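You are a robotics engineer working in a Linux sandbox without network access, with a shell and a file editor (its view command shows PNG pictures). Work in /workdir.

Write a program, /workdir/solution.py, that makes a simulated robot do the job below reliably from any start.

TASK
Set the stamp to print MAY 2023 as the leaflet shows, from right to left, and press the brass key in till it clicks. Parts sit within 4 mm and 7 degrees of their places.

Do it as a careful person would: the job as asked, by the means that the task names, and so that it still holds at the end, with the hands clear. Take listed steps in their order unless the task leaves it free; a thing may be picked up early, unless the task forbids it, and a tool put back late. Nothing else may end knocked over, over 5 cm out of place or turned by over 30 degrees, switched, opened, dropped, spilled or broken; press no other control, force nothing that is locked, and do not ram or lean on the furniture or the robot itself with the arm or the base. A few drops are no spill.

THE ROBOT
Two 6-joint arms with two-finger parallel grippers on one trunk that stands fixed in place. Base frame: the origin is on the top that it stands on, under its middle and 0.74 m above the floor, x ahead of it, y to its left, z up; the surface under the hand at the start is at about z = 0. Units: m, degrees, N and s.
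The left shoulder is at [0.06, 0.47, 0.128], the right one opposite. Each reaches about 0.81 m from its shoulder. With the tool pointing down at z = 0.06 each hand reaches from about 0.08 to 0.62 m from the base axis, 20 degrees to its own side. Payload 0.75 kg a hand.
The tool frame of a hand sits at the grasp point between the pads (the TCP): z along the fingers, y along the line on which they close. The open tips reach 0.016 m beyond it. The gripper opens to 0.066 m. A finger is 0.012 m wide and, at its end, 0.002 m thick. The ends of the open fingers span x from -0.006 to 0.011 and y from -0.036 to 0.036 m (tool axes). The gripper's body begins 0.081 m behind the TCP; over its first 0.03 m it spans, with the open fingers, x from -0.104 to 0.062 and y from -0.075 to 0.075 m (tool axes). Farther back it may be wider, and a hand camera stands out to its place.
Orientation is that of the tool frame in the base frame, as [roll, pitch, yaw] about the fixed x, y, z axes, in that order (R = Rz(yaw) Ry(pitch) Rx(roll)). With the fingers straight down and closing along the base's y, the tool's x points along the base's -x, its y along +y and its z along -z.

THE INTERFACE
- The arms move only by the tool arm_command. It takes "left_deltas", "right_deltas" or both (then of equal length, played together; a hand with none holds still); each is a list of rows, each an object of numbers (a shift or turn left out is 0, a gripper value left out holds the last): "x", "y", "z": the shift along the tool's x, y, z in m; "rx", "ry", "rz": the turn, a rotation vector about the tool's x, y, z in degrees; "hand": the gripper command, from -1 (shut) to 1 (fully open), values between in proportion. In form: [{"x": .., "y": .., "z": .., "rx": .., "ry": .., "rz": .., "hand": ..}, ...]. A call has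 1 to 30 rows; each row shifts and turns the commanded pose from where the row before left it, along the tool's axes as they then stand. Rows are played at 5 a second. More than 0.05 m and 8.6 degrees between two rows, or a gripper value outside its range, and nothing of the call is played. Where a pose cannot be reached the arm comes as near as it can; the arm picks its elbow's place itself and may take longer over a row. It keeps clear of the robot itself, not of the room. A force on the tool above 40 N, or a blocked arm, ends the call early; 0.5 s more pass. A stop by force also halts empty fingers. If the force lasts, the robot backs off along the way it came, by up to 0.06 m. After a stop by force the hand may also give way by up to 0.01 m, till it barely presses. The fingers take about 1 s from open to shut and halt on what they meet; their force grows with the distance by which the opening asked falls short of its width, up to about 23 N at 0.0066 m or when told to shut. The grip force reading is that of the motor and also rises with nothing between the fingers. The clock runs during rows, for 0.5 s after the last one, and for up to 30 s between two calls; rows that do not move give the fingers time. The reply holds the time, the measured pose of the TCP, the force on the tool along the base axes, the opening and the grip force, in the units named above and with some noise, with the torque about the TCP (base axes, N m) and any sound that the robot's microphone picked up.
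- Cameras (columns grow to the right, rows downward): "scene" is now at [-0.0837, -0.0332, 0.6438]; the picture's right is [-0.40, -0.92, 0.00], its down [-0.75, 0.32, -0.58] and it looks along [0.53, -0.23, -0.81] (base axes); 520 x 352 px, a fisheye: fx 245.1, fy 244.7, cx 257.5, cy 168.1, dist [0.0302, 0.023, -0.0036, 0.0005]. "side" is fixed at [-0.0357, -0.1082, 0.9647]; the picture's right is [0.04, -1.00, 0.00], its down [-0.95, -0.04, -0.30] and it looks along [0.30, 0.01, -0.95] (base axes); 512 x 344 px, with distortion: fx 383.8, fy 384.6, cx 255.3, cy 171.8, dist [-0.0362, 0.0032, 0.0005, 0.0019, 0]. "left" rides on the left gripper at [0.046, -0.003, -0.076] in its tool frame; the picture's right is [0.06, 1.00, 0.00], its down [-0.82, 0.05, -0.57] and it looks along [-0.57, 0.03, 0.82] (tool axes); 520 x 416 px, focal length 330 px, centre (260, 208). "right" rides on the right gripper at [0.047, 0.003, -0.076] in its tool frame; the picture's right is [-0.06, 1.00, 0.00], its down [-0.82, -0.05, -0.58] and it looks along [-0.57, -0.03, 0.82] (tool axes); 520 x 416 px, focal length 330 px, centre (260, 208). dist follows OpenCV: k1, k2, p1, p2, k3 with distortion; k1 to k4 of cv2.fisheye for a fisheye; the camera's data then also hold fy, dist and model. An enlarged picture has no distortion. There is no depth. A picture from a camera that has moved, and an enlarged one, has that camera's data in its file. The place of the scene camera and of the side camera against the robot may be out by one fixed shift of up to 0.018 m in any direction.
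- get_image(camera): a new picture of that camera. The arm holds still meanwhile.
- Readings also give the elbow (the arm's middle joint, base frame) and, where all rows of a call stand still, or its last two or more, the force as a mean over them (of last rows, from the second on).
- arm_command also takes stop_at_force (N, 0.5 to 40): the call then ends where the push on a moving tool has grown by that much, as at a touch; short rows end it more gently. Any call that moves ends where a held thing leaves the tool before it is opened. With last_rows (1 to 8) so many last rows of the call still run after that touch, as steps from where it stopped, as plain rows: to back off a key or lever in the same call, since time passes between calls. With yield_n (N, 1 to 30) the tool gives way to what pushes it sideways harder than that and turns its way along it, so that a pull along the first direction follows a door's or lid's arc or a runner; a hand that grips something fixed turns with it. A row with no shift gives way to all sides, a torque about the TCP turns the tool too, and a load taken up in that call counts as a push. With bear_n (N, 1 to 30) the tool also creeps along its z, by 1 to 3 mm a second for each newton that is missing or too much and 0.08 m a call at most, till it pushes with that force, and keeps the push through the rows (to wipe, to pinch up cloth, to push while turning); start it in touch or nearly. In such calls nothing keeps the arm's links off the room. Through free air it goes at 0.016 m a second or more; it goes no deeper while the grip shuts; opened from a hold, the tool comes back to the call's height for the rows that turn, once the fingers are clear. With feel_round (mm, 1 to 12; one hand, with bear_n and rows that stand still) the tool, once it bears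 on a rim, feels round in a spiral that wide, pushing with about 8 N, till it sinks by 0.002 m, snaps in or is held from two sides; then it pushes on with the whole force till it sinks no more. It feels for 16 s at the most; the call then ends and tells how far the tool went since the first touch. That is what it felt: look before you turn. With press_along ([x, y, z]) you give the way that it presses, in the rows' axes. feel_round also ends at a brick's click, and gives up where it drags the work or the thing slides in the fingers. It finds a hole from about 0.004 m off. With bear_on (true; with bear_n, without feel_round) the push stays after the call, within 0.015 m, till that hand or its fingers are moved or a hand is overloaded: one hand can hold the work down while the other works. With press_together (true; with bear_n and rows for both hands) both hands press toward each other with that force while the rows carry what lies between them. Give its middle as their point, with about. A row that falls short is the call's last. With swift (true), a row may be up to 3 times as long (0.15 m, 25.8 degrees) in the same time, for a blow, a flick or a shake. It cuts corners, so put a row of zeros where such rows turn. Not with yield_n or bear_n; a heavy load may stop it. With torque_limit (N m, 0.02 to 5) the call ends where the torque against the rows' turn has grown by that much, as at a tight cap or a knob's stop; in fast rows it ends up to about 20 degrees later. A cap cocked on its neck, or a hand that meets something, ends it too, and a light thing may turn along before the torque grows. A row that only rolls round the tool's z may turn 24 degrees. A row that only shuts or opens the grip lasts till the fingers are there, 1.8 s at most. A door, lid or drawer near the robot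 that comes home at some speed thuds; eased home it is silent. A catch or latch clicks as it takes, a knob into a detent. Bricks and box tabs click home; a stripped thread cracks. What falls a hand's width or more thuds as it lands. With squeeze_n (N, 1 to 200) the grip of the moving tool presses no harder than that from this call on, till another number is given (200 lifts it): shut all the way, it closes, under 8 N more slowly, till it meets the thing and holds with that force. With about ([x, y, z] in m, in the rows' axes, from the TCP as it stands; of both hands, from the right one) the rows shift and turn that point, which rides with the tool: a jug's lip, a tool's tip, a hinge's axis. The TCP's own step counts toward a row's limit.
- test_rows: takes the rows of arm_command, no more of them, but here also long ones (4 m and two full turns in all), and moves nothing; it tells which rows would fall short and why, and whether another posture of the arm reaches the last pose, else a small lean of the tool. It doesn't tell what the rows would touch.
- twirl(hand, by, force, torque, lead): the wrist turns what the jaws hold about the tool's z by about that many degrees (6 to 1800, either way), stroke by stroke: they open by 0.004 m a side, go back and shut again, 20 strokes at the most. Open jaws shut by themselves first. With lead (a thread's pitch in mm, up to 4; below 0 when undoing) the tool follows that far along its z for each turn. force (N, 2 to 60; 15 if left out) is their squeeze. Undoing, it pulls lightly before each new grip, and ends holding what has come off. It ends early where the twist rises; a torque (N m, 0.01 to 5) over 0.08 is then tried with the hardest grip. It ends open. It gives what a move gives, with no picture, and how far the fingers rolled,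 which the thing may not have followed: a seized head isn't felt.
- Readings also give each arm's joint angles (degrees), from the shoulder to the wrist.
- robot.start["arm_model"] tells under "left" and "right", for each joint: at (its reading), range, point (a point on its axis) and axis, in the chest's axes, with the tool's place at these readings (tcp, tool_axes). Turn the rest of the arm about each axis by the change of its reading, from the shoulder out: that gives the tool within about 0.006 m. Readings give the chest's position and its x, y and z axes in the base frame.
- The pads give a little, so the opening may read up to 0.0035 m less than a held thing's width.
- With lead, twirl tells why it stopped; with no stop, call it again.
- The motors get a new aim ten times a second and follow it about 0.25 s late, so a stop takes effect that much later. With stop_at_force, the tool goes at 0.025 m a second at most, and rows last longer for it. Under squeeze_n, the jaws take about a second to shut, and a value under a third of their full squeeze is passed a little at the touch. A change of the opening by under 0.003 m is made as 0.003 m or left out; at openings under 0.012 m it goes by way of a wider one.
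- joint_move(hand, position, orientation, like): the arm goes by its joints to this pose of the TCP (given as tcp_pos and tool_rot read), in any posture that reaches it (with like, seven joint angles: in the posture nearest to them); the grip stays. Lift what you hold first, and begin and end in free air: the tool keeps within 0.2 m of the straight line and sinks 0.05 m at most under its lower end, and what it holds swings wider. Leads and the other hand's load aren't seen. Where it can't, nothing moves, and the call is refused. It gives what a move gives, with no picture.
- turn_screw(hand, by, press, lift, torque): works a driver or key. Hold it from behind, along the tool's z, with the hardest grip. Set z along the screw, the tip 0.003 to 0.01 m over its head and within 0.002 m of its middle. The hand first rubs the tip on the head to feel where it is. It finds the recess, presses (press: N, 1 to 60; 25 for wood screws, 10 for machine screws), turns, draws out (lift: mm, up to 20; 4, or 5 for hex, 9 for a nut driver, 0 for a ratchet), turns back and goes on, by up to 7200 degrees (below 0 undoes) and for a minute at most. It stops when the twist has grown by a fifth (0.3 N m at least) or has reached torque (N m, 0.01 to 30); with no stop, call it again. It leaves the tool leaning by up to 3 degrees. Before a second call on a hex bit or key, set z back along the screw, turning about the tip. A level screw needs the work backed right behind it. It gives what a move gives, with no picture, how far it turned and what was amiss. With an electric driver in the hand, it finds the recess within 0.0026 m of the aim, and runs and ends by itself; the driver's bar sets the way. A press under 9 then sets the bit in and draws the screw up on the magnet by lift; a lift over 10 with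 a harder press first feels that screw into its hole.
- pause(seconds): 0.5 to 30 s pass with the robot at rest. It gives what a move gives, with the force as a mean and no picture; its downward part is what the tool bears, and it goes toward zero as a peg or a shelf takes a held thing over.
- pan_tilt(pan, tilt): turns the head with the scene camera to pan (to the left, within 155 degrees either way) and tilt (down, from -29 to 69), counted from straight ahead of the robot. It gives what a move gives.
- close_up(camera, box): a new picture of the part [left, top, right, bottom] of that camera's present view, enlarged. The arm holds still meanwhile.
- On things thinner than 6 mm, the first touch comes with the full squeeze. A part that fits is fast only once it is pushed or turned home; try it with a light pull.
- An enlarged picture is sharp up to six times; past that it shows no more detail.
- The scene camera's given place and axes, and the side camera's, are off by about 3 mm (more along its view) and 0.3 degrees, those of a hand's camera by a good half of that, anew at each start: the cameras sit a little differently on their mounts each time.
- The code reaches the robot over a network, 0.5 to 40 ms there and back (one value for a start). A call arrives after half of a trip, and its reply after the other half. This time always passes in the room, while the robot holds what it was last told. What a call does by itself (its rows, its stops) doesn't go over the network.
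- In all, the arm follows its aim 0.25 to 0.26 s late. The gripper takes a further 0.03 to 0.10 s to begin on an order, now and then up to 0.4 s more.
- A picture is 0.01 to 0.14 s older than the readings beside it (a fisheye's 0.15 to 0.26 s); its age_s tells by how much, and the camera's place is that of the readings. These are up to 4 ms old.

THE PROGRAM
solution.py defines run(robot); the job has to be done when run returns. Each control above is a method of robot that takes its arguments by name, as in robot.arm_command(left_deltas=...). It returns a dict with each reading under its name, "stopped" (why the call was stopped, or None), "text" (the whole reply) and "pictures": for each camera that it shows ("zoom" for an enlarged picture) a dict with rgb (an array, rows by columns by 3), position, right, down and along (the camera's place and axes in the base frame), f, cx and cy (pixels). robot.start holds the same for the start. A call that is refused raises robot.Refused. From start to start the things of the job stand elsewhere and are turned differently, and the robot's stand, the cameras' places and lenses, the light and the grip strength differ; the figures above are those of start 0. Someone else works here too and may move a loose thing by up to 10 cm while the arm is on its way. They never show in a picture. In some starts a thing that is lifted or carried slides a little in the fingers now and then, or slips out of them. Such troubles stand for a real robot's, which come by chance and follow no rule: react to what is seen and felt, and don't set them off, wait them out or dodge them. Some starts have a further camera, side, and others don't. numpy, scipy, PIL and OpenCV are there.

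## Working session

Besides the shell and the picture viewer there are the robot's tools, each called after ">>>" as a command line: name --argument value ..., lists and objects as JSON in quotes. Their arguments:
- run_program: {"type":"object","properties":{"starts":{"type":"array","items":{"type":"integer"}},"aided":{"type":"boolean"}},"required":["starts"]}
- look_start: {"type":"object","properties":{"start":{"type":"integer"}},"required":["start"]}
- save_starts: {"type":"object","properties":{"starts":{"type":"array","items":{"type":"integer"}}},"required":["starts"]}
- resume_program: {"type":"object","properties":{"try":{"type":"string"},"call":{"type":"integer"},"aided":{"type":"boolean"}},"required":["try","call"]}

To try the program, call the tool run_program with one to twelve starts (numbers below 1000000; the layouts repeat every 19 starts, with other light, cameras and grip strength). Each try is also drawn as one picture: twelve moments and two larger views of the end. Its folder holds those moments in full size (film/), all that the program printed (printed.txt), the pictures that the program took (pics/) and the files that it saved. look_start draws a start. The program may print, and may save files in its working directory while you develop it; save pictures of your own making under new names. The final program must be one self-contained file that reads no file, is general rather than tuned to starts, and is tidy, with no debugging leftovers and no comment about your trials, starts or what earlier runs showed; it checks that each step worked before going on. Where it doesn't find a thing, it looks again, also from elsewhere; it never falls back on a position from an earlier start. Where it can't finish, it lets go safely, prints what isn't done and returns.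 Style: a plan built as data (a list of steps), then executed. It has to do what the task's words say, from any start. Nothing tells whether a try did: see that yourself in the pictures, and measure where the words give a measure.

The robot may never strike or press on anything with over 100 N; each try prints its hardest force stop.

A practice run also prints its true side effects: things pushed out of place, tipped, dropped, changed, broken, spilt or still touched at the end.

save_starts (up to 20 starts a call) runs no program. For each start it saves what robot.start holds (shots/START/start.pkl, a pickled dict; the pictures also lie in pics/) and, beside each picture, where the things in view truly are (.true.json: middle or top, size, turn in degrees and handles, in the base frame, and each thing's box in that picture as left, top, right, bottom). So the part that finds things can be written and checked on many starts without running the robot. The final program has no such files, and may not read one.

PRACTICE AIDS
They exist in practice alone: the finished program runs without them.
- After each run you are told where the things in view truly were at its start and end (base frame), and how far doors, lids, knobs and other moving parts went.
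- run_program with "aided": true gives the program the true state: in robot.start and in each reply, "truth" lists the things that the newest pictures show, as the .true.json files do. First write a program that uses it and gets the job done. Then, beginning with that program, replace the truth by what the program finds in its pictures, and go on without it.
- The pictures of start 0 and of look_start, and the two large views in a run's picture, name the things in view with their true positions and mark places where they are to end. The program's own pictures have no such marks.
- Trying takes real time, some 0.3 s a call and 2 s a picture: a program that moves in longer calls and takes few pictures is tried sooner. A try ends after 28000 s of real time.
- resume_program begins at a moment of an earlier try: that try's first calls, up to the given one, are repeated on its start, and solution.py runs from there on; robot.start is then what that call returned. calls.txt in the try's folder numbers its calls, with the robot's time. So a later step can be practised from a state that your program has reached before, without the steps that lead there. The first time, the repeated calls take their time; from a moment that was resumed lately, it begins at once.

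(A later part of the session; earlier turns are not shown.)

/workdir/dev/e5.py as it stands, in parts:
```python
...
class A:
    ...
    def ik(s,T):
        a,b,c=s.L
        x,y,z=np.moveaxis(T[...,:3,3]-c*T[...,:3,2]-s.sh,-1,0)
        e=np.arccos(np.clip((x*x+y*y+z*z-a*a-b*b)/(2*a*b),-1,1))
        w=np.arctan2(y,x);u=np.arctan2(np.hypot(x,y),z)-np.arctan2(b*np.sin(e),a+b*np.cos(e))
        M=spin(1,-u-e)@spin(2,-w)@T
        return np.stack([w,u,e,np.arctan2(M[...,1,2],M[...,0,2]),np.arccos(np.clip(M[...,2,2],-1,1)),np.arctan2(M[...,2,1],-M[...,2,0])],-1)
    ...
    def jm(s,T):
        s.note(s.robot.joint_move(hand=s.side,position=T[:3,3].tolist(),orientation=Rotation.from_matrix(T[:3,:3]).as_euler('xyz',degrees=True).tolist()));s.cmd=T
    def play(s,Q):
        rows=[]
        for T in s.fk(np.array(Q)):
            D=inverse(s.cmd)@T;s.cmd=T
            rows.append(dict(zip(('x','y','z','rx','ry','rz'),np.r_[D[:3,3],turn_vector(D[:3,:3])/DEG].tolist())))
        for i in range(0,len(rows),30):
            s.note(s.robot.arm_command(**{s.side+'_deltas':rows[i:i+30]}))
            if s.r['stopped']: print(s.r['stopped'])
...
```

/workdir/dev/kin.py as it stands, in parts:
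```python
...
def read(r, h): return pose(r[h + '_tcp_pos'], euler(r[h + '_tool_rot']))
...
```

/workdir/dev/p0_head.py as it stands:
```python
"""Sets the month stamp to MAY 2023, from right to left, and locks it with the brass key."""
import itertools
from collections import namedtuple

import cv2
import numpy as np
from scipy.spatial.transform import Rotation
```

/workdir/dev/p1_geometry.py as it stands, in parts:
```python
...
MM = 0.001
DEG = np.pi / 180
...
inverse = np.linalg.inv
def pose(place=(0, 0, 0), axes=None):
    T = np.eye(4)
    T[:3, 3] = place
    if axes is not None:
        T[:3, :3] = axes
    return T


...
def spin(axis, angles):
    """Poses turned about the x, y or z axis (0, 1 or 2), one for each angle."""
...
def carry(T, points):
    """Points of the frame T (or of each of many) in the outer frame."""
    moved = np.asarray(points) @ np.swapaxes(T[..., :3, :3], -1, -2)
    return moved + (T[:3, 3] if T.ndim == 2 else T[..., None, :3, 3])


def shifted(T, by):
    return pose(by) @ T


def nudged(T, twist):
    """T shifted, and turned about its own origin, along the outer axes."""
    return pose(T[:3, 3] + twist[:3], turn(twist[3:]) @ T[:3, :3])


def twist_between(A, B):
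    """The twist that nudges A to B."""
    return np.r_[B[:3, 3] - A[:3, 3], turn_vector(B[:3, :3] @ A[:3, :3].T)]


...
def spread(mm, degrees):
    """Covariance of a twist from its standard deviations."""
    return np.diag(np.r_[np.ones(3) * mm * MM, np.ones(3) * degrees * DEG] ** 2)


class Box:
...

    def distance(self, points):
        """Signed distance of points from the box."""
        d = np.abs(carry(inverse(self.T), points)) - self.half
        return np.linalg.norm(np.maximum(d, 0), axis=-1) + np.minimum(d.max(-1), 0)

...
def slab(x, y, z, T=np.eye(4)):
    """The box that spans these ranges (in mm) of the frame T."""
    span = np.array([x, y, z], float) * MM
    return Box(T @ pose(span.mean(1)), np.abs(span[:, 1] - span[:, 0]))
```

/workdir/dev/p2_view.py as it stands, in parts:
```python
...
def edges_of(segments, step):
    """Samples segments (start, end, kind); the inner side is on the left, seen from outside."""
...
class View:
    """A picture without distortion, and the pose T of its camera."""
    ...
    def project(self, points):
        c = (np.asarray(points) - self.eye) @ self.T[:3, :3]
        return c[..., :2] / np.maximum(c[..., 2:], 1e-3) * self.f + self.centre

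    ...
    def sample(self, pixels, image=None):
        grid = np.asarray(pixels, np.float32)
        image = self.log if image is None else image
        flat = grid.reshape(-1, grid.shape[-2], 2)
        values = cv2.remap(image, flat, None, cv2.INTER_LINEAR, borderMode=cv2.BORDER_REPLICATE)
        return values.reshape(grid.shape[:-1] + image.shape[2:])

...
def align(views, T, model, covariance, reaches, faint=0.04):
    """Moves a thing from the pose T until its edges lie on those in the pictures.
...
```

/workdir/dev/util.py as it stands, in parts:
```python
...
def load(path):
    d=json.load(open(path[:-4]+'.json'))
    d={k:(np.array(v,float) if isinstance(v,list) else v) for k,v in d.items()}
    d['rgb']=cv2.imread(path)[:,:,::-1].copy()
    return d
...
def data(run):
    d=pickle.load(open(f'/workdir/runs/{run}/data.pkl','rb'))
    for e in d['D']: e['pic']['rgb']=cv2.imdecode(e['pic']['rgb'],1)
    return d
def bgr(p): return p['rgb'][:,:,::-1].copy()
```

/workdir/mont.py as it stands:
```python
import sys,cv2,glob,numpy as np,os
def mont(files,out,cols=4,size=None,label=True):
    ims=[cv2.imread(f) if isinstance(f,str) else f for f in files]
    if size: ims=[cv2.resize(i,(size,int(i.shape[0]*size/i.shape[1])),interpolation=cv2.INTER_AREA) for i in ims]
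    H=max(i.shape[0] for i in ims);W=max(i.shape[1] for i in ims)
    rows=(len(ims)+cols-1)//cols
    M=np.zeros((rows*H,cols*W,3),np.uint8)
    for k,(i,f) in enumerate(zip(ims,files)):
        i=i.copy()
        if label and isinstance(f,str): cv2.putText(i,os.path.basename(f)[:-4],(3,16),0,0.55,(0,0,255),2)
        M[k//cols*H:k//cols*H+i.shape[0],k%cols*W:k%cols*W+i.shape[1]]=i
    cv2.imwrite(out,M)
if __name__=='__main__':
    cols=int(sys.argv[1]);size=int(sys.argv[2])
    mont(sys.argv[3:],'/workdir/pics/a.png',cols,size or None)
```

```bash
cd /workdir/dev && cat > v3.py <<'E'
import pickle,numpy as np
np.set_printoptions(precision=2,suppress=True,linewidth=170)
D=57.296
for run in ('014_start12','014_start37'):
    L=pickle.load(open(f'../runs/{run}/log.pkl','rb'))
    print(run)
    for tag in('far','fix','small','down','relax'):
        E=[e for e in L if e['tag']==tag]
        err=np.array([e['q']-e['q1'] for e in E])*D;d=np.array([e['d'] for e in E])
        print(tag,'+',np.array([err[d[:,j]>0,j].mean() if (d[:,j]>0).any() else 0 for j in range(6)]),np.array([err[d[:,j]>0,j].std() if (d[:,j]>0).any() else 0 for j in range(6)]),'-',np.array([err[d[:,j]<0,j].mean() if (d[:,j]<0).any() else 0 for j in range(6)]),np.array([err[d[:,j]<0,j].std() if (d[:,j]<0).any() else 0 for j in range(6)]),'0',np.array([err[d[:,j]==0,j].std() if (d[:,j]==0).any() else 0 for j in range(6)]))
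    if run[-1]=='2':
      for e in L[:16]+L[43:59]:
        if e['tag']=='wait': print('wait',e['t'],e['F'][:3,3]*1000,e['cam']*1000)
        else: print(e['tag'],e['t'],(e['q1']-e['q0'])*D,(e['q']-e['q1'])*D,e['F'][:3,3]*1000,e['f'])
E
python3 v3.py
```

```text
014_start12
far + [0.18 0.06 0.13 0.11 0.23 0.  ] [0.07 0.13 0.18 0.2  0.11 0.22] - [-0.26 -0.19 -0.12 -0.28 -0.04 -0.22] [0.13 0.37 0.1  0.13 0.18 0.25] 0 [0 0 0 0 0 0]
fix + [ 0.16 -0.16  0.08  0.03  0.22  0.17] [0.1  0.17 0.33 0.15 0.15 0.18] - [-0.14  0.14 -0.12 -0.21  0.02 -0.13] [0.11 0.25 0.22 0.11 0.27 0.2 ] 0 [0.09 0.03 0.09 0.   0.01 0.07]
small + [ 0.2  -0.17  0.05  0.08  0.24  0.16] [0.14 0.12 0.29 0.17 0.28 0.17] - [-0.14  0.18 -0.1  -0.16 -0.03 -0.14] [0.11 0.48 0.26 0.09 0.25 0.14] 0 [0.1  0.04 0.   0.18 0.14 0.  ]
down + [ 0.12 -0.11  0.12 -0.04  0.    0.08] [0.13 0.21 0.19 0.14 0.   0.08] - [-0.14  0.62  0.   -0.24  0.01 -0.18] [0.13 0.   0.   0.1  0.16 0.21] 0 [0.   0.   0.   0.06 0.   0.  ]
relax + [0 0 0 0 0 0] [0 0 0 0 0 0] - [0 0 0 0 0 0] [0 0 0 0 0 0] 0 [0.04 0.05 0.19 0.08 0.2  0.07]
far 11.5 [ 44.51  45.63 -28.01  -0.1  -18.32  29.4 ] [ 0.15 -0.   -0.16 -0.27 -0.02  0.39] [ 341.9 -105.1  134.6] [-7.3, -8.4, -1.0]
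relax 12.2 [0. 0. 0. 0. 0. 0.] [ 0.    0.08 -0.12 -0.08  0.1  -0.08] [ 342.2 -105.1  134.6] [0.0, -0.3, -0.7]
fix 13.4 [-0.16 -0.08  0.28  0.35 -0.09 -0.31] [-0.26  0.03  0.3   0.41 -0.13 -0.24] [ 341.7 -107.   132. ] [6.7, 10.3, 2.4]
relax 14.1 [0. 0. 0. 0. 0. 0.] [-0.02 -0.04  0.11 -0.06 -0.14 -0.01] [ 342.  -107.2  131.8] [2.0, 2.0, 0.5]
fix 15.3 [ 0.28  0.02 -0.41 -0.35  0.27  0.25] [ 0.13 -0.02  0.16 -0.16 -0.02  0.25] [ 340.9 -106.1  133.1] [-4.5, -5.3, -4.4]
relax 16.0 [0. 0. 0. 0. 0. 0.] [-0.    0.06 -0.13 -0.08  0.13  0.01] [ 341.2 -106.2  133.3] [0.9, 0.4, 0.7]
small 17.2 [-0.03 -0.01  0.6   0.24 -0.77 -0.17] [ 0.09 -0.    0.43  0.14 -0.41 -0.24] [ 339.5 -105.5  128.1] [1.0, 1.0, 0.0]
relax 17.9 [0. 0. 0. 0. 0. 0.] [-0.01 -0.01  0.01 -0.08  0.06 -0.09] [ 339.6 -105.9  128.1] [2.5, 1.1, 0.0]
down 19.1 [-0.18  0.81  1.53 -0.06 -2.42  0.24] [-0.07  0.02  0.23 -0.31 -0.15  0.  ] [ 342.6 -107.3  112.4] [0.7, 1.6, 4.9]
relax 19.8 [0. 0. 0. 0. 0. 0.] [-0.   -0.01  0.23 -0.08 -0.16  0.22] [ 342.5 -107.9  111.3] [5.0, 5.6, 2.3]
wait 21.9 [ 342.1 -107.8  111.3] [ 296.5 -116.7  187.3]
wait 24.0 [ 342.  -107.8  111.2] [ 296.3 -116.7  187.3]
wait 26.1 [ 342.5 -107.7  111.3] [ 296.2 -116.7  187.3]
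far 34.8 [  -0.2    -0.74    2.32   14.34    6.29 -159.11] [-0.31  0.22  0.14  0.04  0.28 -0.17] [ 286.7 -105.5  110.9] [6.7, 8.9, 0.8]
relax 35.6 [0. 0. 0. 0. 0. 0.] [-0.01  0.02 -0.02 -0.16  0.07 -0.09] [ 287.1 -106.   110.8] [-0.3, 0.3, -1.3]
fix 36.7 [ 0.32 -0.24 -0.11  0.12 -0.35  0.25] [ 0.2   0.26 -0.32  0.01  0.14  0.13] [ 285.2 -101.5  112.6] [0.0, -1.3, -3.8]
far 85.7 [-19.98 -27.45  24.04  -6.42  -8.71 -84.01] [ 0.   -0.54  0.23 -0.43 -0.14 -0.06] [ 281.2 -274.7  141.6] [3.6, 5.1, 0.9]
relax 86.4 [0. 0. 0. 0. 0. 0.] [-0.01 -0.01  0.01  0.   -0.   -0.01] [ 281.2 -274.8  141.6] [3.1, 2.5, -0.6]
fix 87.6 [ 0.01  0.55 -0.24  0.43  0.14  0.08] [ 0.16 -0.33  0.03 -0.2   0.19  0.52] [ 280.1 -273.6  141.5] [-5.4, -5.9, -4.2]
relax 88.3 [0. 0. 0. 0. 0. 0.] [-0.01  0.04 -0.04  0.15  0.03 -0.05] [ 279.9 -273.2  141.5] [2.8, 2.4, -0.7]
fix 89.5 [-0.15  0.29  0.01  0.06 -0.22 -0.47] [ 0.13 -0.33  0.02 -0.14 -0.07  0.47] [ 280.8 -272.9  141.6] [-0.7, 1.1, 2.6]
relax 90.2 [0. 0. 0. 0. 0. 0.] [-0.03 -0.02  0.04  0.   -0.02 -0.03] [ 280.8 -273.1  141.5] [3.9, 4.0, 0.3]
small 91.4 [ 0.04  0.59  0.08  0.14 -0.29 -0.3 ] [ 0.58 -0.36  0.42 -0.03 -0.28  0.19] [ 278.  -270.8  137.8] [0.0, 0.0, 2.7]
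relax 92.2 [0. 0. 0. 0. 0. 0.] [ 0.1  -0.    0.05 -0.   -0.04  0.1 ] [ 277.6 -270.5  137.6] [3.1, 2.0, 0.2]
down 93.3 [-0.82  1.48  2.04  0.03 -3.3  -0.43] [-0.01 -0.34  0.16 -0.12  0.   -0.17] [ 280.5 -274.   120.9] [0.3, 1.2, 3.2]
relax 94.0 [0. 0. 0. 0. 0. 0.] [-0.04  0.06 -0.04  0.06  0.07 -0.06] [ 280.5 -274.   120.8] [-1.2, 0.7, -3.0]
wait 96.1 [ 280.7 -273.9  121.2] [ 284.5 -320.7  197.2]
wait 98.2 [ 280.7 -273.7  121.6] [ 284.6 -320.7  197.5]
wait 100.3 [ 280.8 -273.6  121.8] [ 284.4 -320.6  197.9]
far 105.1 [ 9.88  4.99  0.21  2.56  0.29 80.11] [ 0.17 -0.12  0.29  0.1   0.28  0.04] [ 232.4 -237.8   94.9] [-0.2, -0.8, 3.0]
relax 105.8 [0. 0. 0. 0. 0. 0.] [-0.09  0.01  0.01 -0.02 -0.01 -0.18] [ 232.8 -238.1   94.8] [1.2, 0.8, -0.8]
fix 107.0 [-0.08  0.11 -0.3  -0.08 -0.26  0.14] [-0.15  0.   -0.24 -0.5  -0.06  0.16] [ 237.8 -236.7   96.4] [-5.2, -5.4, -0.6]
014_start37
far + [0.18 0.11 0.09 0.17 0.34 0.07] [0.09 0.21 0.16 0.12 0.15 0.21] - [-0.1  -0.26 -0.45 -0.25  0.03 -0.05] [0.11 0.44 0.3  0.13 0.18 0.19] 0 [0. 0. 0. 0. 0. 0.]
fix + [ 0.17 -0.17 -0.08  0.17  0.1   0.14] [0.15 0.12 0.28 0.15 0.17 0.19] - [-0.07  0.31 -0.17 -0.21  0.07 -0.12] [0.12 0.2  0.22 0.12 0.2  0.16] 0 [0.03 0.01 0.03 0.09 0.02 0.16]
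small + [ 0.16 -0.11 -0.2   0.17  0.41  0.19] [0.14 0.27 0.48 0.16 0.16 0.2 ] - [-0.05  0.29 -0.36 -0.15  0.12 -0.08] [0.08 0.37 0.26 0.17 0.27 0.26] 0 [0.   0.   0.   0.01 0.   0.08]
down + [ 0.19 -0.19 -0.09  0.08  0.    0.04] [0.13 0.3  0.37 0.16 0.   0.18] - [-0.05  0.42  0.   -0.19  0.11 -0.01] [0.17 0.13 0.   0.14 0.25 0.17] 0 [0.   0.   0.   0.06 0.   0.  ]
relax + [0 0 0 0 0 0] [0 0 0 0 0 0] - [0 0 0 0 0 0] [0 0 0 0 0 0] 0 [0.05 0.03 0.12 0.07 0.15 0.09]
```

```bash
cd /workdir/dev && python3 -c "import matplotlib; print(matplotlib.__version__)"; cat > v3.py <<'E'
import pickle,numpy as np,cv2
D=57.296
im=np.full((1000,1800,3),255,np.uint8)
for r,run in enumerate(('014_start12','014_start37')):
    L=[e for e in pickle.load(open(f'../runs/{run}/log.pkl','rb')) if e['tag']!='wait']
    for j in range(6):
        cx,cy=150+300*j,250+500*r
        for k in np.arange(-1,1.1,.5): 
            cv2.line(im,(cx-140,int(cy-k*180)),(cx+140,int(cy-k*180)),(200,200,200),1);cv2.line(im,(int(cx+k*100),cy-240),(int(cx+k*100),cy+240),(200,200,200),1)
        for e in L:
            mv=(e['q'][j]-e['q0'][j])*D; lag=(e['q'][j]-e['cmd'][j])*D-[0,1.15,.25,0,0,0][j]
            col={'far':(0,0,255),'fix':(0,160,0),'small':(255,0,0),'down':(200,0,200),'relax':(120,120,120)}[e['tag']]
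            cv2.circle(im,(int(cx+np.clip(mv,-1.3,1.3)*100),int(cy-lag*180)),3,col,-1)
cv2.imwrite('../pics/a.png',im)
E
python3 v3.py
```

```text
Traceback (most recent call last):
  File "<string>", line 1, in <module>
    import matplotlib; print(matplotlib.__version__)
    ^^^^^^^^^^^^^^^^^
ModuleNotFoundError: No module named 'matplotlib'
```

View /workdir/pics/a.png

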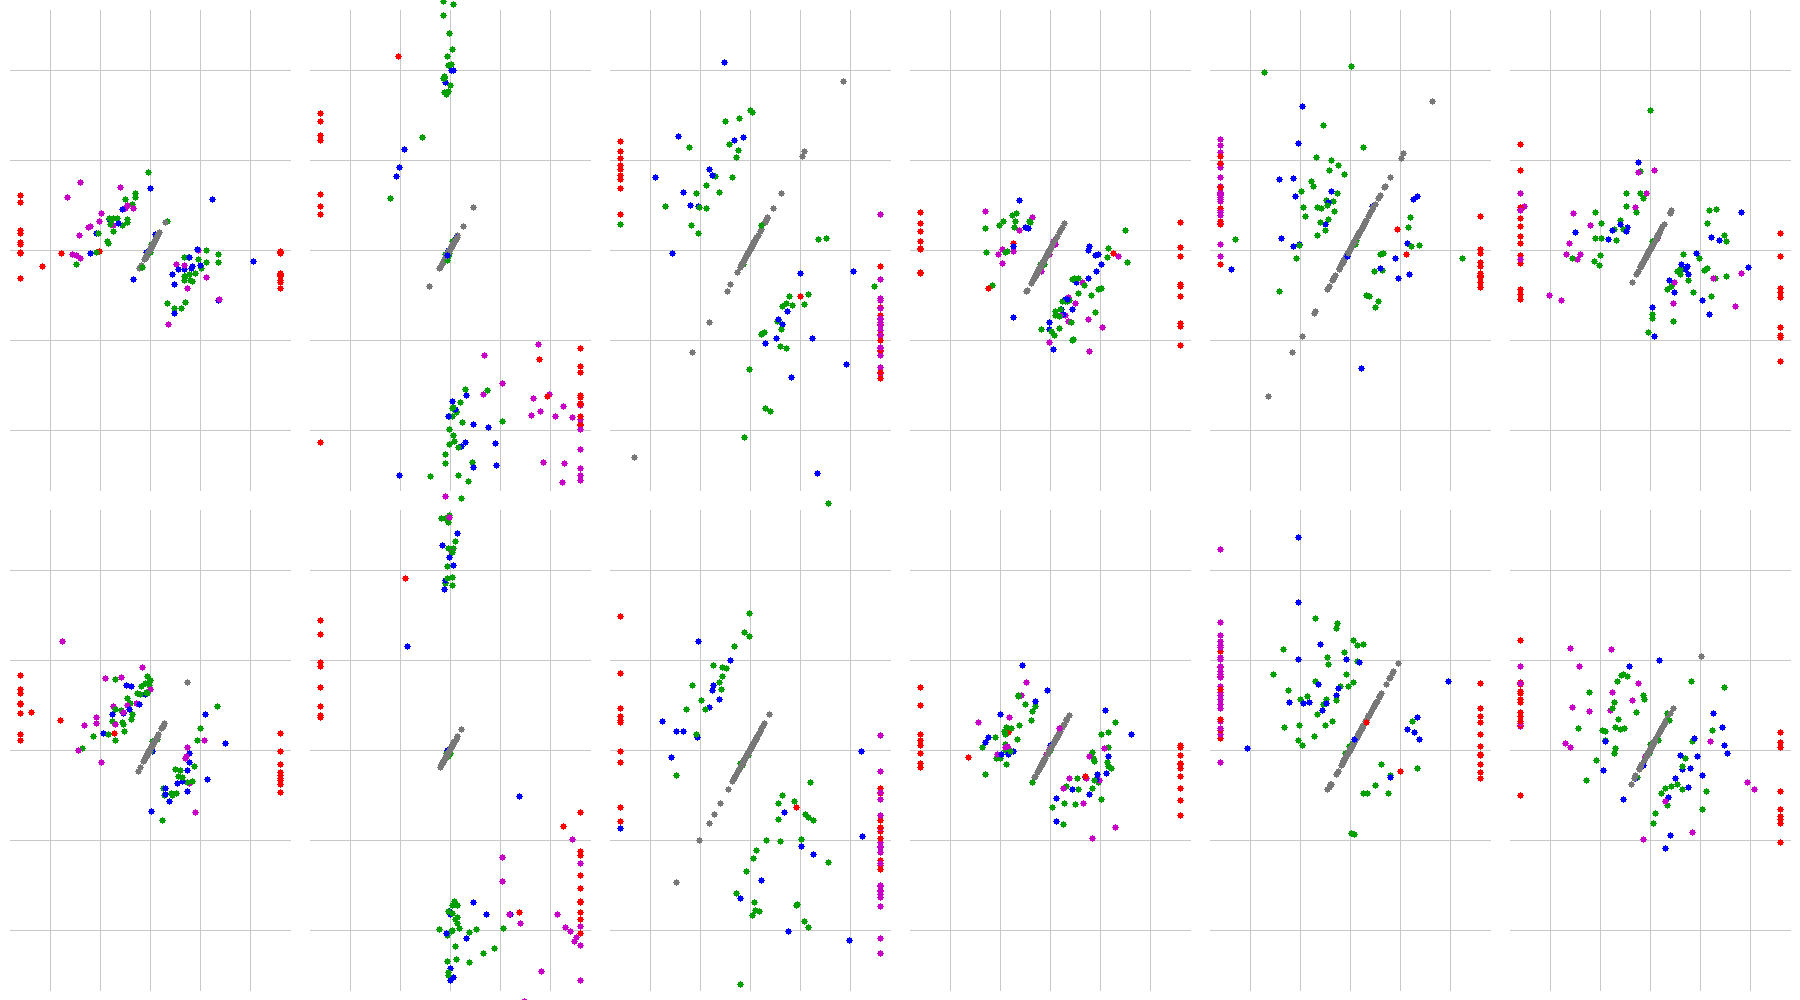

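```bash
cd /workdir/dev && python3 - <<'E'
s=open('e5.py').read().split('def run(robot)')[0]
s+='''def run(robot):
    log=[]
    L,R=A(robot,'left'),A(robot,'right')
    for a,sg in((L,1),(R,-1)): a.jm(pose([.28,.44*sg,.27])@spin(1,np.pi))
    a=R;T=pose([.3,-.075,.15])@spin(2,np.pi/2)@spin(1,np.pi)
    a.jm(shifted(T,.03*Z));a.play([a.ik(shifted(T,.015*Z)),a.ik(T)])
    q=a.ik(T)
    def rec(tag,c): log.append(dict(tag=tag,cmd=c.copy(),q=a.q,t=a.r['t'],F=a.F,C=a.cmd,j=a.r['right_joint angles']))
    for j,st in((0,.05),(3,.08),(4,.1),(2,.15),(1,.25)):
        for k in [1]*12+[-1]*20+[1]*8:
            q[j]+=k*st*DEG;a.play([q]);rec(j,q)
    for nm,v in(('z',-Z),('x',X)):
        for k in [1]*20+[-1]*20:
            T=shifted(T,v*k*.5*MM);q=a.ik(T);a.play([q]);rec(nm,q)
    pickle.dump(log,open('log.pkl','wb'))
'''
open('e6.py','w').write(s)
E
cat p0_head.py p1_geometry.py e6.py > ../solution.py
cat > v3.py <<'E'
import pickle,numpy as np,cv2,sys
D=57.296
im=np.full((1260,1700,3),255,np.uint8)
L=pickle.load(open(f'../runs/{sys.argv[1]}/log.pkl','rb'))
q0=L[0]['cmd']
for j in range(6):
    cy=110+205*j;sc=[150,40,60,100,80,100][j]
    for k in np.arange(-1,1.1,.5): cv2.line(im,(0,int(cy-k*sc)),(1700,int(cy-k*sc)),(220,220,220),1)
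    for key,col in(('cmd',(255,0,0)),('q',(0,0,255))):
        P=np.array([[6*i,cy-((e[key][j]-q0[j])*D-(key=='q')*[0,1.15,.25,0,0,0][j])*sc] for i,e in enumerate(L)]).astype(np.int32)
        cv2.polylines(im,[P],False,col,1,cv2.LINE_AA)
    J=np.array([e['j'] for e in L])[:,[0,1,3,4,5,6][j]];off=np.mean(np.array([e['q'][j] for e in L])*D-J)
    for i,v in enumerate(J): cv2.circle(im,(6*i,int(cy-(v+off-q0[j]*D-[0,1.15,.25,0,0,0][j])*sc)),1,(0,140,0),-1)
cv2.imwrite('../pics/a.png',im)
E
```

```text
(no output)
```

>>> run_program --starts '[12]' --aided true

```text
start 12: the program ran to its end; ended at 216 s after 284 calls; force stops 0; side effects: none; picture: runs/015_start12/film.png
truly, at the start (base frame, m): letter m block middle [0.363, -0.073, 0.027], turned 50.0 degrees; letter a block middle [0.396, -0.024, 0.027], turned -48.0 degrees; letter y block middle [0.373, -0.156, 0.027], turned 102.0 degrees; blank spacer middle [0.321, -0.15, 0.025], turned -25.0 degrees; figure two block middle [0.377, -0.326, 0.013], turned 64.0 degrees; figure zero block middle [0.236, -0.321, 0.013], turned 42.0 degrees; figure two block middle [0.225, 0.199, 0.027], turned 141.0 degrees; figure three block middle [0.32, -0.322, 0.013], turned -67.0 degrees; locking key middle [0.18, -0.195, 0.007], turned -7.0 degrees; type holder middle [0.3, -0.025, 0.03], turned -90.0 degrees; typesetting slate middle [0.33, -0.025, 0.011], turned -90.0 degrees; letter j block middle [0.39, -0.205, 0.027], turned -89.0 degrees; letter n block middle [0.33, -0.205, 0.027], turned -91.0 degrees; letter u block middle [0.27, 0.21, 0.027], turned -88.0 degrees; figure four block middle [0.33, 0.21, 0.027], turned -92.0 degrees; stamp leaflet middle [0.589, -0.041, 0.133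], turned -97.0 degrees
truly, at the end (base frame, m): letter m block middle [0.363, -0.073, 0.027], turned 50.0 degrees; letter a block middle [0.396, -0.024, 0.027], turned -48.0 degrees; letter y block middle [0.373, -0.156, 0.027], turned 102.0 degrees; blank spacer middle [0.321, -0.15, 0.025], turned -25.0 degrees; figure two block middle [0.377, -0.326, 0.013], turned 64.0 degrees; figure zero block middle [0.236, -0.321, 0.013], turned 42.0 degrees; figure two block middle [0.225, 0.199, 0.027], turned 141.0 degrees; figure three block middle [0.32, -0.322, 0.013], turned -67.0 degrees; locking key middle [0.18, -0.195, 0.007], turned -7.0 degrees; type holder middle [0.3, -0.025, 0.03], turned -90.0 degrees; typesetting slate middle [0.33, -0.025, 0.011], turned -90.0 degrees; letter n block middle [0.33, -0.205, 0.027], turned -91.0 degrees; letter j block middle [0.39, -0.205, 0.027], turned -89.0 degrees; stamp leaflet middle [0.589, -0.041, 0.133], turned -97.0 degrees; letter u block middle [0.27, 0.21, 0.027], turned -88.0 degrees; figure four block middle [0.33, 0.21, 0.027], turned -92.0 degrees
```

```bash
cd /workdir/dev && python3 v3.py 015_start12
```

```text
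(no output)
```

View /workdir/pics/a.png

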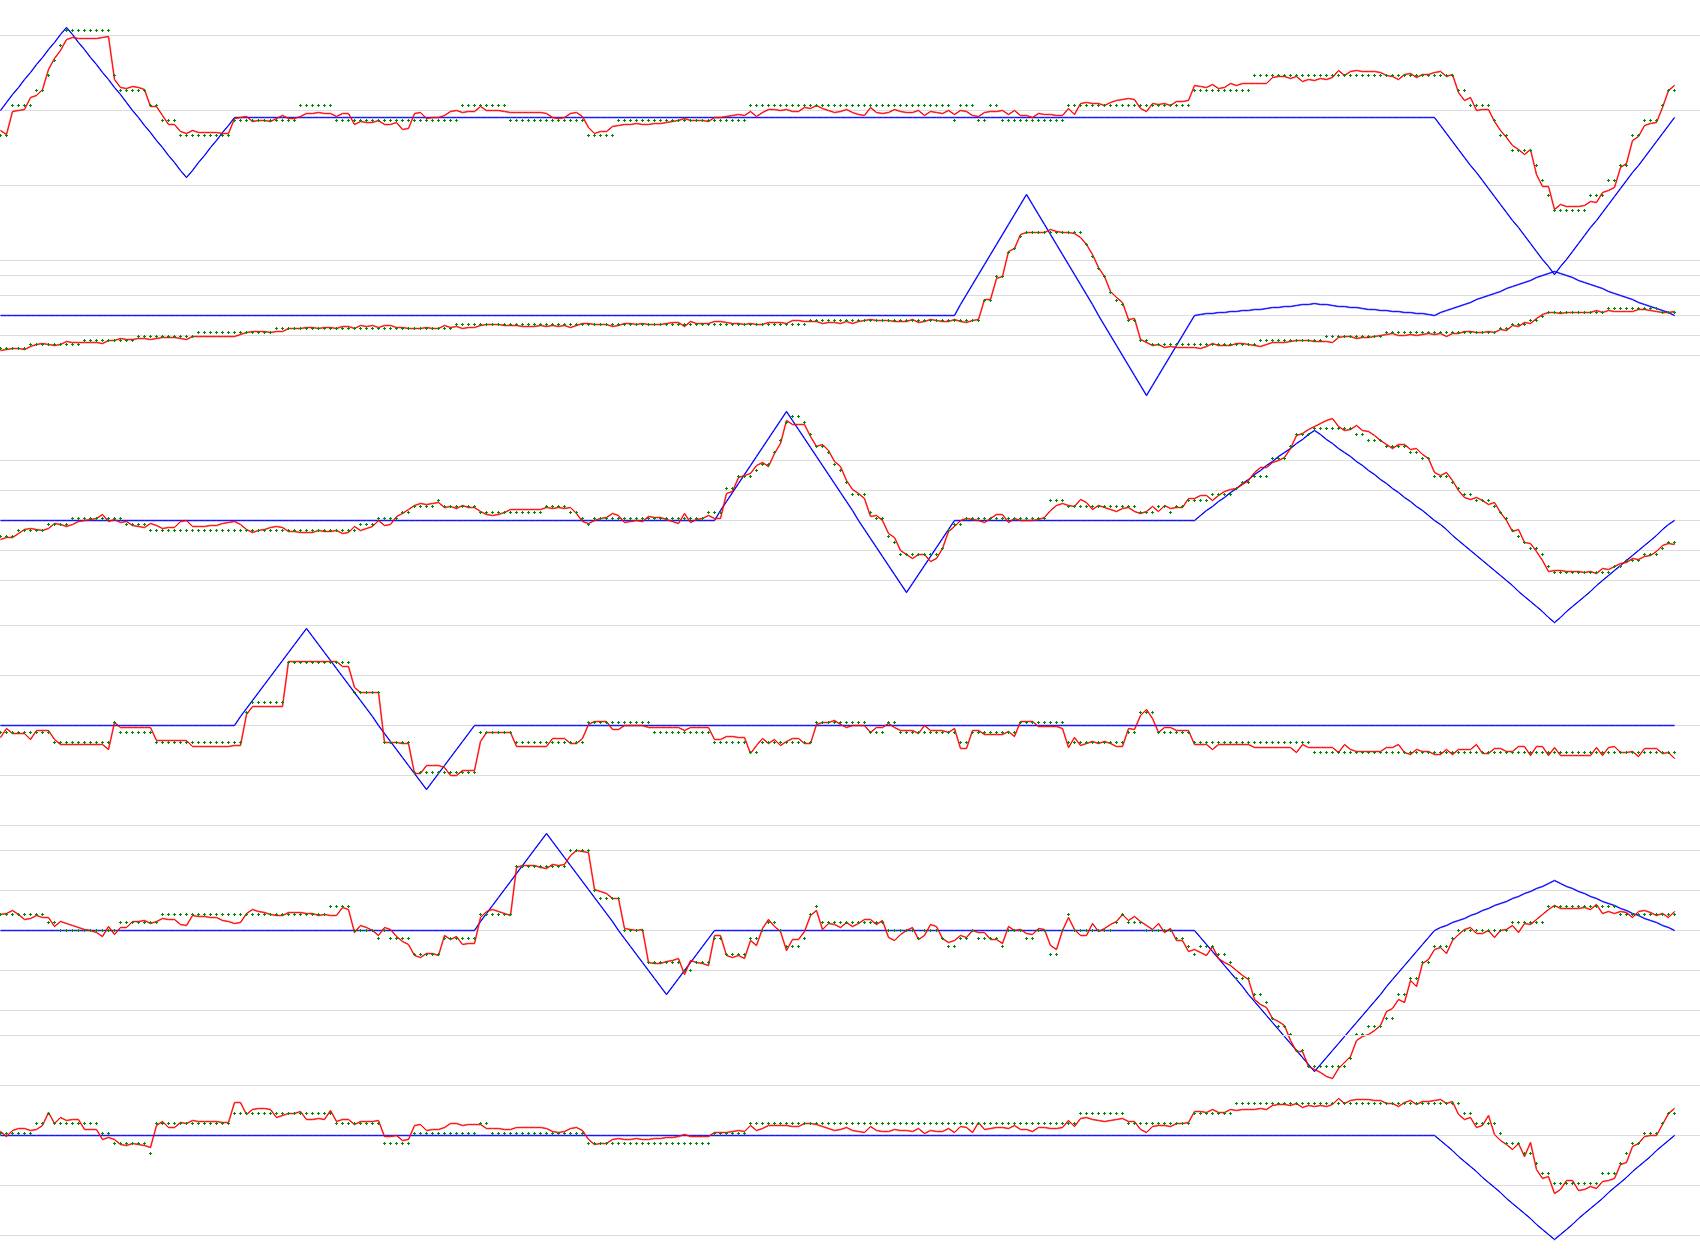

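```bash
cd /workdir/dev && python3 - <<'E'
s=open('e5.py').read().split('def run(robot)')[0]
s+='''def run(robot):
    log=[];rng=np.random.default_rng(0)
    L,R=A(robot,'left'),A(robot,'right')
    for a,sg in((L,1),(R,-1)): a.jm(pose([.28,.44*sg,.27])@spin(1,np.pi))
    a=R;T0=pose([.3,-.075,.12])@spin(2,np.pi/2)@spin(1,np.pi)
    a.jm(shifted(T0,.03*Z));a.play([a.ik(shifted(T0,.015*Z)),a.ik(T0)])
    for rep in range(14):
      for m in 'ABCDEF':
        T=nudged(T0,rng.normal(size=6)*np.r_[[MM]*3,[.3*DEG]*3])
        q=a.ik(T);up=lambda h,y=0:a.ik(nudged(T,np.r_[0,0,h*MM,0,0,y*DEG]))
        a.play([a.ik(nudged(T,np.r_[0,0,.02,0,0,0]+rng.normal(size=6)*np.r_[[3*MM]*3,[DEG]*3]))]*2)
        e=np.eye(6)
        Q={'A':[up(14),up(8),up(4),up(2),up(1),q],'B':[up(16),up(8),q],'C':[up(16),up(8),q+2*DEG*e[5],q],
           'D':[up(16)+.6*DEG*e[0],up(12)+.6*DEG*e[0],up(6)+.3*DEG*e[0],q],
           'E':[up(16),up(8),q,q,q-1.0*DEG*e[1]],
           'F':[up(16)+.5*DEG*e[0],up(12)-.35*DEG*e[0],up(8)+.22*DEG*e[0],up(4)-.12*DEG*e[0],q]}[m]
        a.play(Q);log.append(dict(tag=m,cmd=q,q=a.q,F=a.F,T=T))
    pickle.dump(log,open('log.pkl','wb'))
'''
open('e6.py','w').write(s)
E
cat p0_head.py p1_geometry.py e6.py > ../solution.py
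cat > v3.py <<'E'
import pickle,sys
exec(open('p0_head.py').read()+open('p1_geometry.py').read())
np.set_printoptions(precision=2,suppress=True,linewidth=170)
for r in sys.argv[1:]:
  L=pickle.load(open(f'../runs/{r}/log.pkl','rb'))
  for m in sorted({e['tag'] for e in L}):
    E=np.array([e['q']-e['cmd'] for e in L if e['tag']==m])/DEG
    C=np.array([twist_between(e['T'],e['F']) for e in L if e['tag']==m])[:,:3]/MM
    print(m,E.mean(0),E.std(0),C.mean(0),C.std(0))
E
```

```text
(no output)
```

>>> run_program --starts '[12]' --aided true

```text
start 12: the program ran to its end; ended at 208 s after 172 calls; force stops 0; side effects: none; picture: runs/016_start12/film.png
truly, at the start (base frame, m): letter m block middle [0.363, -0.073, 0.027], turned 50.0 degrees; letter a block middle [0.396, -0.024, 0.027], turned -48.0 degrees; letter y block middle [0.373, -0.156, 0.027], turned 102.0 degrees; blank spacer middle [0.321, -0.15, 0.025], turned -25.0 degrees; figure two block middle [0.377, -0.326, 0.013], turned 64.0 degrees; figure zero block middle [0.236, -0.321, 0.013], turned 42.0 degrees; figure two block middle [0.225, 0.199, 0.027], turned 141.0 degrees; figure three block middle [0.32, -0.322, 0.013], turned -67.0 degrees; locking key middle [0.18, -0.195, 0.007], turned -7.0 degrees; type holder middle [0.3, -0.025, 0.03], turned -90.0 degrees; typesetting slate middle [0.33, -0.025, 0.011], turned -90.0 degrees; letter j block middle [0.39, -0.205, 0.027], turned -89.0 degrees; letter n block middle [0.33, -0.205, 0.027], turned -91.0 degrees; letter u block middle [0.27, 0.21, 0.027], turned -88.0 degrees; figure four block middle [0.33, 0.21, 0.027], turned -92.0 degrees; stamp leaflet middle [0.589, -0.041, 0.133], turned -97.0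 degrees
truly, at the end (base frame, m): letter m block middle [0.363, -0.073, 0.027], turned 50.0 degrees; letter a block middle [0.396, -0.024, 0.027], turned -48.0 degrees; letter y block middle [0.373, -0.156, 0.027], turned 102.0 degrees; blank spacer middle [0.321, -0.15, 0.025], turned -25.0 degrees; figure two block middle [0.377, -0.326, 0.013], turned 64.0 degrees; figure zero block middle [0.236, -0.321, 0.013], turned 42.0 degrees; figure two block middle [0.225, 0.199, 0.027], turned 141.0 degrees; figure three block middle [0.32, -0.322, 0.013], turned -67.0 degrees; locking key middle [0.18, -0.195, 0.007], turned -7.0 degrees; type holder middle [0.3, -0.025, 0.03], turned -90.0 degrees; typesetting slate middle [0.33, -0.025, 0.011], turned -90.0 degrees; letter n block middle [0.33, -0.205, 0.027], turned -91.0 degrees; letter j block middle [0.39, -0.205, 0.027], turned -89.0 degrees; stamp leaflet middle [0.589, -0.041, 0.133], turned -97.0 degrees; letter u block middle [0.27, 0.21, 0.027], turned -88.0 degrees; figure four block middle [0.33, 0.21, 0.027], turned -92.0 degrees
```

```bash
cd /workdir/dev && python3 v3.py 016_start12
```

```text
A [ 0.06  0.66 -0.03 -0.08  0.27  0.13] [0.14 0.48 0.14 0.18 0.16 0.2 ] [-0.62 -0.69 -5.14] [0.62 0.58 3.8 ]
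B [ 0.04  0.59 -0.03 -0.    0.18  0.04] [0.12 0.52 0.27 0.16 0.27 0.21] [-0.6  -0.37 -4.63] [0.6  0.64 3.95]
C [ 0.08  0.94  0.06 -0.04  0.13  0.32] [0.12 0.42 0.1  0.07 0.09 0.17] [-0.9  -0.58 -7.91] [0.75 0.55 3.26]
D [ 0.17  0.87 -0.08 -0.02  0.29 -0.02] [0.12 0.41 0.2  0.12 0.13 0.13] [-1.58 -0.02 -6.62] [0.76 0.68 3.06]
E [ 0.04  0.64  0.09 -0.02  0.18  0.1 ] [0.11 0.41 0.15 0.11 0.16 0.11] [-0.85 -0.85 -5.61] [0.71 0.65 3.29]
F [ 0.05  0.67 -0.08 -0.03  0.31  0.06] [0.08 0.54 0.2  0.12 0.15 0.08] [-0.73 -0.56 -4.99] [0.7  0.42 3.92]
```

```bash
cd /workdir/dev
cat > p3_bench.py <<'E'


# ---------------------------------------------------------------- the slate and the holder
# The bench frame has its origin on the table under the holder's middle, x away from the robot, y to the left.

SLATE = slab((-80, 140), (-270, 270), (0, 14))
LABEL = slab((62.5, 108), (-60.4, 60.4), (14, 14.2))
CRADLE = slab((-27.6, 27.6), (-83.7, 83.7), (14, 21.8))
SLATE_TOP, FLOOR, RAIL_TOP = 14 * MM, 38 * MM, 45 * MM
CHANNEL_END = 66.95 * MM
HOLDER = [slab((-19, 19), (-75, 75), (14, 37.5)),
          *(slab((s * 11, s * 14.7), (-71.4, 71.4), (37, 45)) for s in (1, -1)),
          *(slab((-12, 12), (s * 68, s * 71.4), (37, 45)) for s in (1, -1))]


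def rim(box, side, kind):
    """The segments round a box's top (side 1) or foot (side -1)."""
    corners = carry(box.T, np.array([[-1, -1, side], [1, -1, side], [1, 1, side], [-1, 1, side]]) * box.half)
    return [(corners[i], corners[(i + 1) % 4], kind) for i in range(4)]


def outline(box, eye):
    """The segments round a flat box as the eye sees it."""
    return [foot if np.cross(top[1] - top[0], eye - top[0])[2] < 0 else top
            for top, foot in zip(rim(box, 1, WARMER), rim(box, -1, WARMER))]


def slate_segments(eye):
    return [(b, a, kind) for a, b, kind in outline(SLATE, eye)] + rim(LABEL, 1, BRIGHTER) + outline(CRADLE, eye)


def rail_segments():
    return rim(slab((-14.7, 14.7), (-71.4, 71.4), (44, 45)), 1, ANY) + rim(slab((-11.3, 11.3), (-68.4, 68.4), (44, 45)), 1, ANY)


def bench_model(screens=(), rails=False):
    def model(view, T):
        segments = slate_segments(carry(inverse(T), view.eye)) + (rail_segments() if rails else [])
        return edges_of(segments, 4 * MM), [box.moved(T) for box in HOLDER + list(screens)]
    return model


def level_of(place):
    """Height of what a loose thing lies on at this place."""
    return np.where((np.abs(place[..., :2] - SLATE.T[:2, 3]) < SLATE.half[:2]).all(-1), SLATE_TOP, 0.0)


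def grid(xs, ys, z):
    return np.stack(np.broadcast_arrays(xs[:, None], ys[None], z), -1)


def find_slate(view):
    """The rough pose of the bench frame, from the grey patch on the wooden table."""
    step = 4 * MM
    xs, ys = np.arange(-0.1, 0.7, step), np.arange(-0.7, 0.7, step)
    colour = view.sample(view.project(grid(xs, ys, SLATE_TOP)))
    grey = np.clip((0.25 - colour[..., 0] + colour[..., 2]) / 0.15, -1, 1)
    span = np.arange(-80, 81) * step
    best = []
    for yaw in np.arange(-30, 31, 2) * DEG:
        d = SLATE.distance(carry(spin(2, -yaw), grid(span, span, 0)) + SLATE.T[:3, 3])
        pattern = ((d < 0) * 1.0 - 3 * ((d > 0) & (d < 0.025))).astype(np.float32)
        _, score, _, (j, i) = cv2.minMaxLoc(cv2.filter2D(grey, -1, pattern))
        best.append((score, xs[i], ys[j], yaw))
    _, x, y, yaw = max(best)
    return pose([x, y, 0]) @ spin(2, yaw) @ pose(-SLATE.T[:3, 3] * [1, 1, 0])
E
python3 - <<'E'
s=open('p1_geometry.py').read()
s=s.replace('''    def distance(self, points):''','''    def moved(self, T):
        return Box(T @ self.T, 2 * self.half)

    def distance(self, points):''')
s=s.replace('''    moved = np.asarray(points) @ np.swapaxes(T[..., :3, :3], -1, -2)
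    return moved + (T[:3, 3] if T.ndim == 2 else T[..., None, :3, 3])''','''    turned = np.asarray(points) @ np.swapaxes(T[..., :3, :3], -1, -2)
    return turned + (T[:3, 3] if T.ndim == 2 else T[..., None, :3, 3])''')
open('p1_geometry.py','w').write(s)
E
cat > lib.py <<'E'
import glob as _g,pickle,os,sys,time
from util import load,data,mont,bgr
for _f in sorted(_g.glob('/workdir/dev/p[0-9]_*.py')): exec(compile(open(_f).read(),_f,'exec'))
np.set_printoptions(precision=2,suppress=True,linewidth=170)
U6=np.array([1000]*3+[57.3]*3)
RUNS=['010_start14','010_start17','010_start2','013_start0','013_start7','013_start9']
def holder_of(d): return np.r_[np.array([t for t in d['truth'] if 'four' in t['name']][0]['centre'])[:2]-[0.03,0.235],0]
def tiles_of(d):
    V=[View(e['pic']) for e in d['D'] if e['tag']=='tile'];T=pose(holder_of(d))
    f=align(V,T,bench_model(),spread(15,1),[40,20,10,5,3,2]);f=align(V,f.T,bench_model(rails=True),spread(15,1),[2,2])
    for v in V: v.T=inverse(f.T)@v.T
    return V,f
def dots(im,P,col=(0,255,0),s=1,r=14):
    for p in np.reshape(P,(-1,2)):
        if abs(p).max()<5000: cv2.circle(im,tuple(np.round(((p+.5)*s-.5)*16).astype(int)),r,col,-1,cv2.LINE_AA,4)
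    return im
def pic(v,s=1): return cv2.resize(v.rgb[:,:,::-1],None,fx=s,fy=s,interpolation=cv2.INTER_CUBIC).copy()
E
cat > v4.py <<'E'
from lib import *
ims=[]
for run in RUNS:
    d=data(run);V,f=tiles_of(d);H=holder_of(d);print(run,twist_between(pose(H),f.T)*U6,f.support)
    if run in('010_start14','013_start9'):
        xs=np.arange(.3,-.3,-.001);ys=np.arange(.5,-.5,-.001);G=grid(xs,ys,0.);im=np.zeros(G.shape,np.uint8);b=np.full(G.shape[:2],1e9)
        for v in V:
            p=v.project(G);r=np.abs(p-260).max(-1);m=(r<b)&(r<260);im[m]=v.sample(p,v.rgb)[m];b=np.minimum(b,r)
        im=im[:,:,::-1].copy()
        for x in np.arange(0,.6,.05):
            for y in np.arange(-.55,.55,.05): dots(im,np.array([(.5-(y-H[1]))*1000,(.3-(x-H[0]))*1000]),r=24)
        ims.append(im)
        print([(t['centre'],t['yaw'],t['size']) for t in d['truth'] if 'leaf' in t['name']],H)
mont(ims,'/workdir/pics/a.png',2)
d=data('013_start9');cv2.imwrite('/workdir/pics/b.png',cv2.resize(bgr(d['D'][0]['pic']),None,fx=2,fy=2))
E
python3 v4.py
```

```text
010_start14 [12.09  6.74  0.47 -0.04  0.12 -0.12] 0.9459716
[] [ 0.2  -0.07  0.  ]
010_start17 [ 4.55 10.07  2.08  0.08  0.09  0.15] 0.9196093
010_start2 [ 2.65  6.71 11.82 -0.05  0.35 -0.04] 0.78925997
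013_start0 [-2.56  7.14  1.72 -0.64  0.43  0.33] 0.80857325
013_start7 [ 11.39 -11.87   7.82   0.21  -0.25  -0.28] 0.892742
013_start9 [15.63  8.52  6.93  0.09  0.04 -0.29] 0.8211594
[] [ 0.25 -0.02  0.  ]
```

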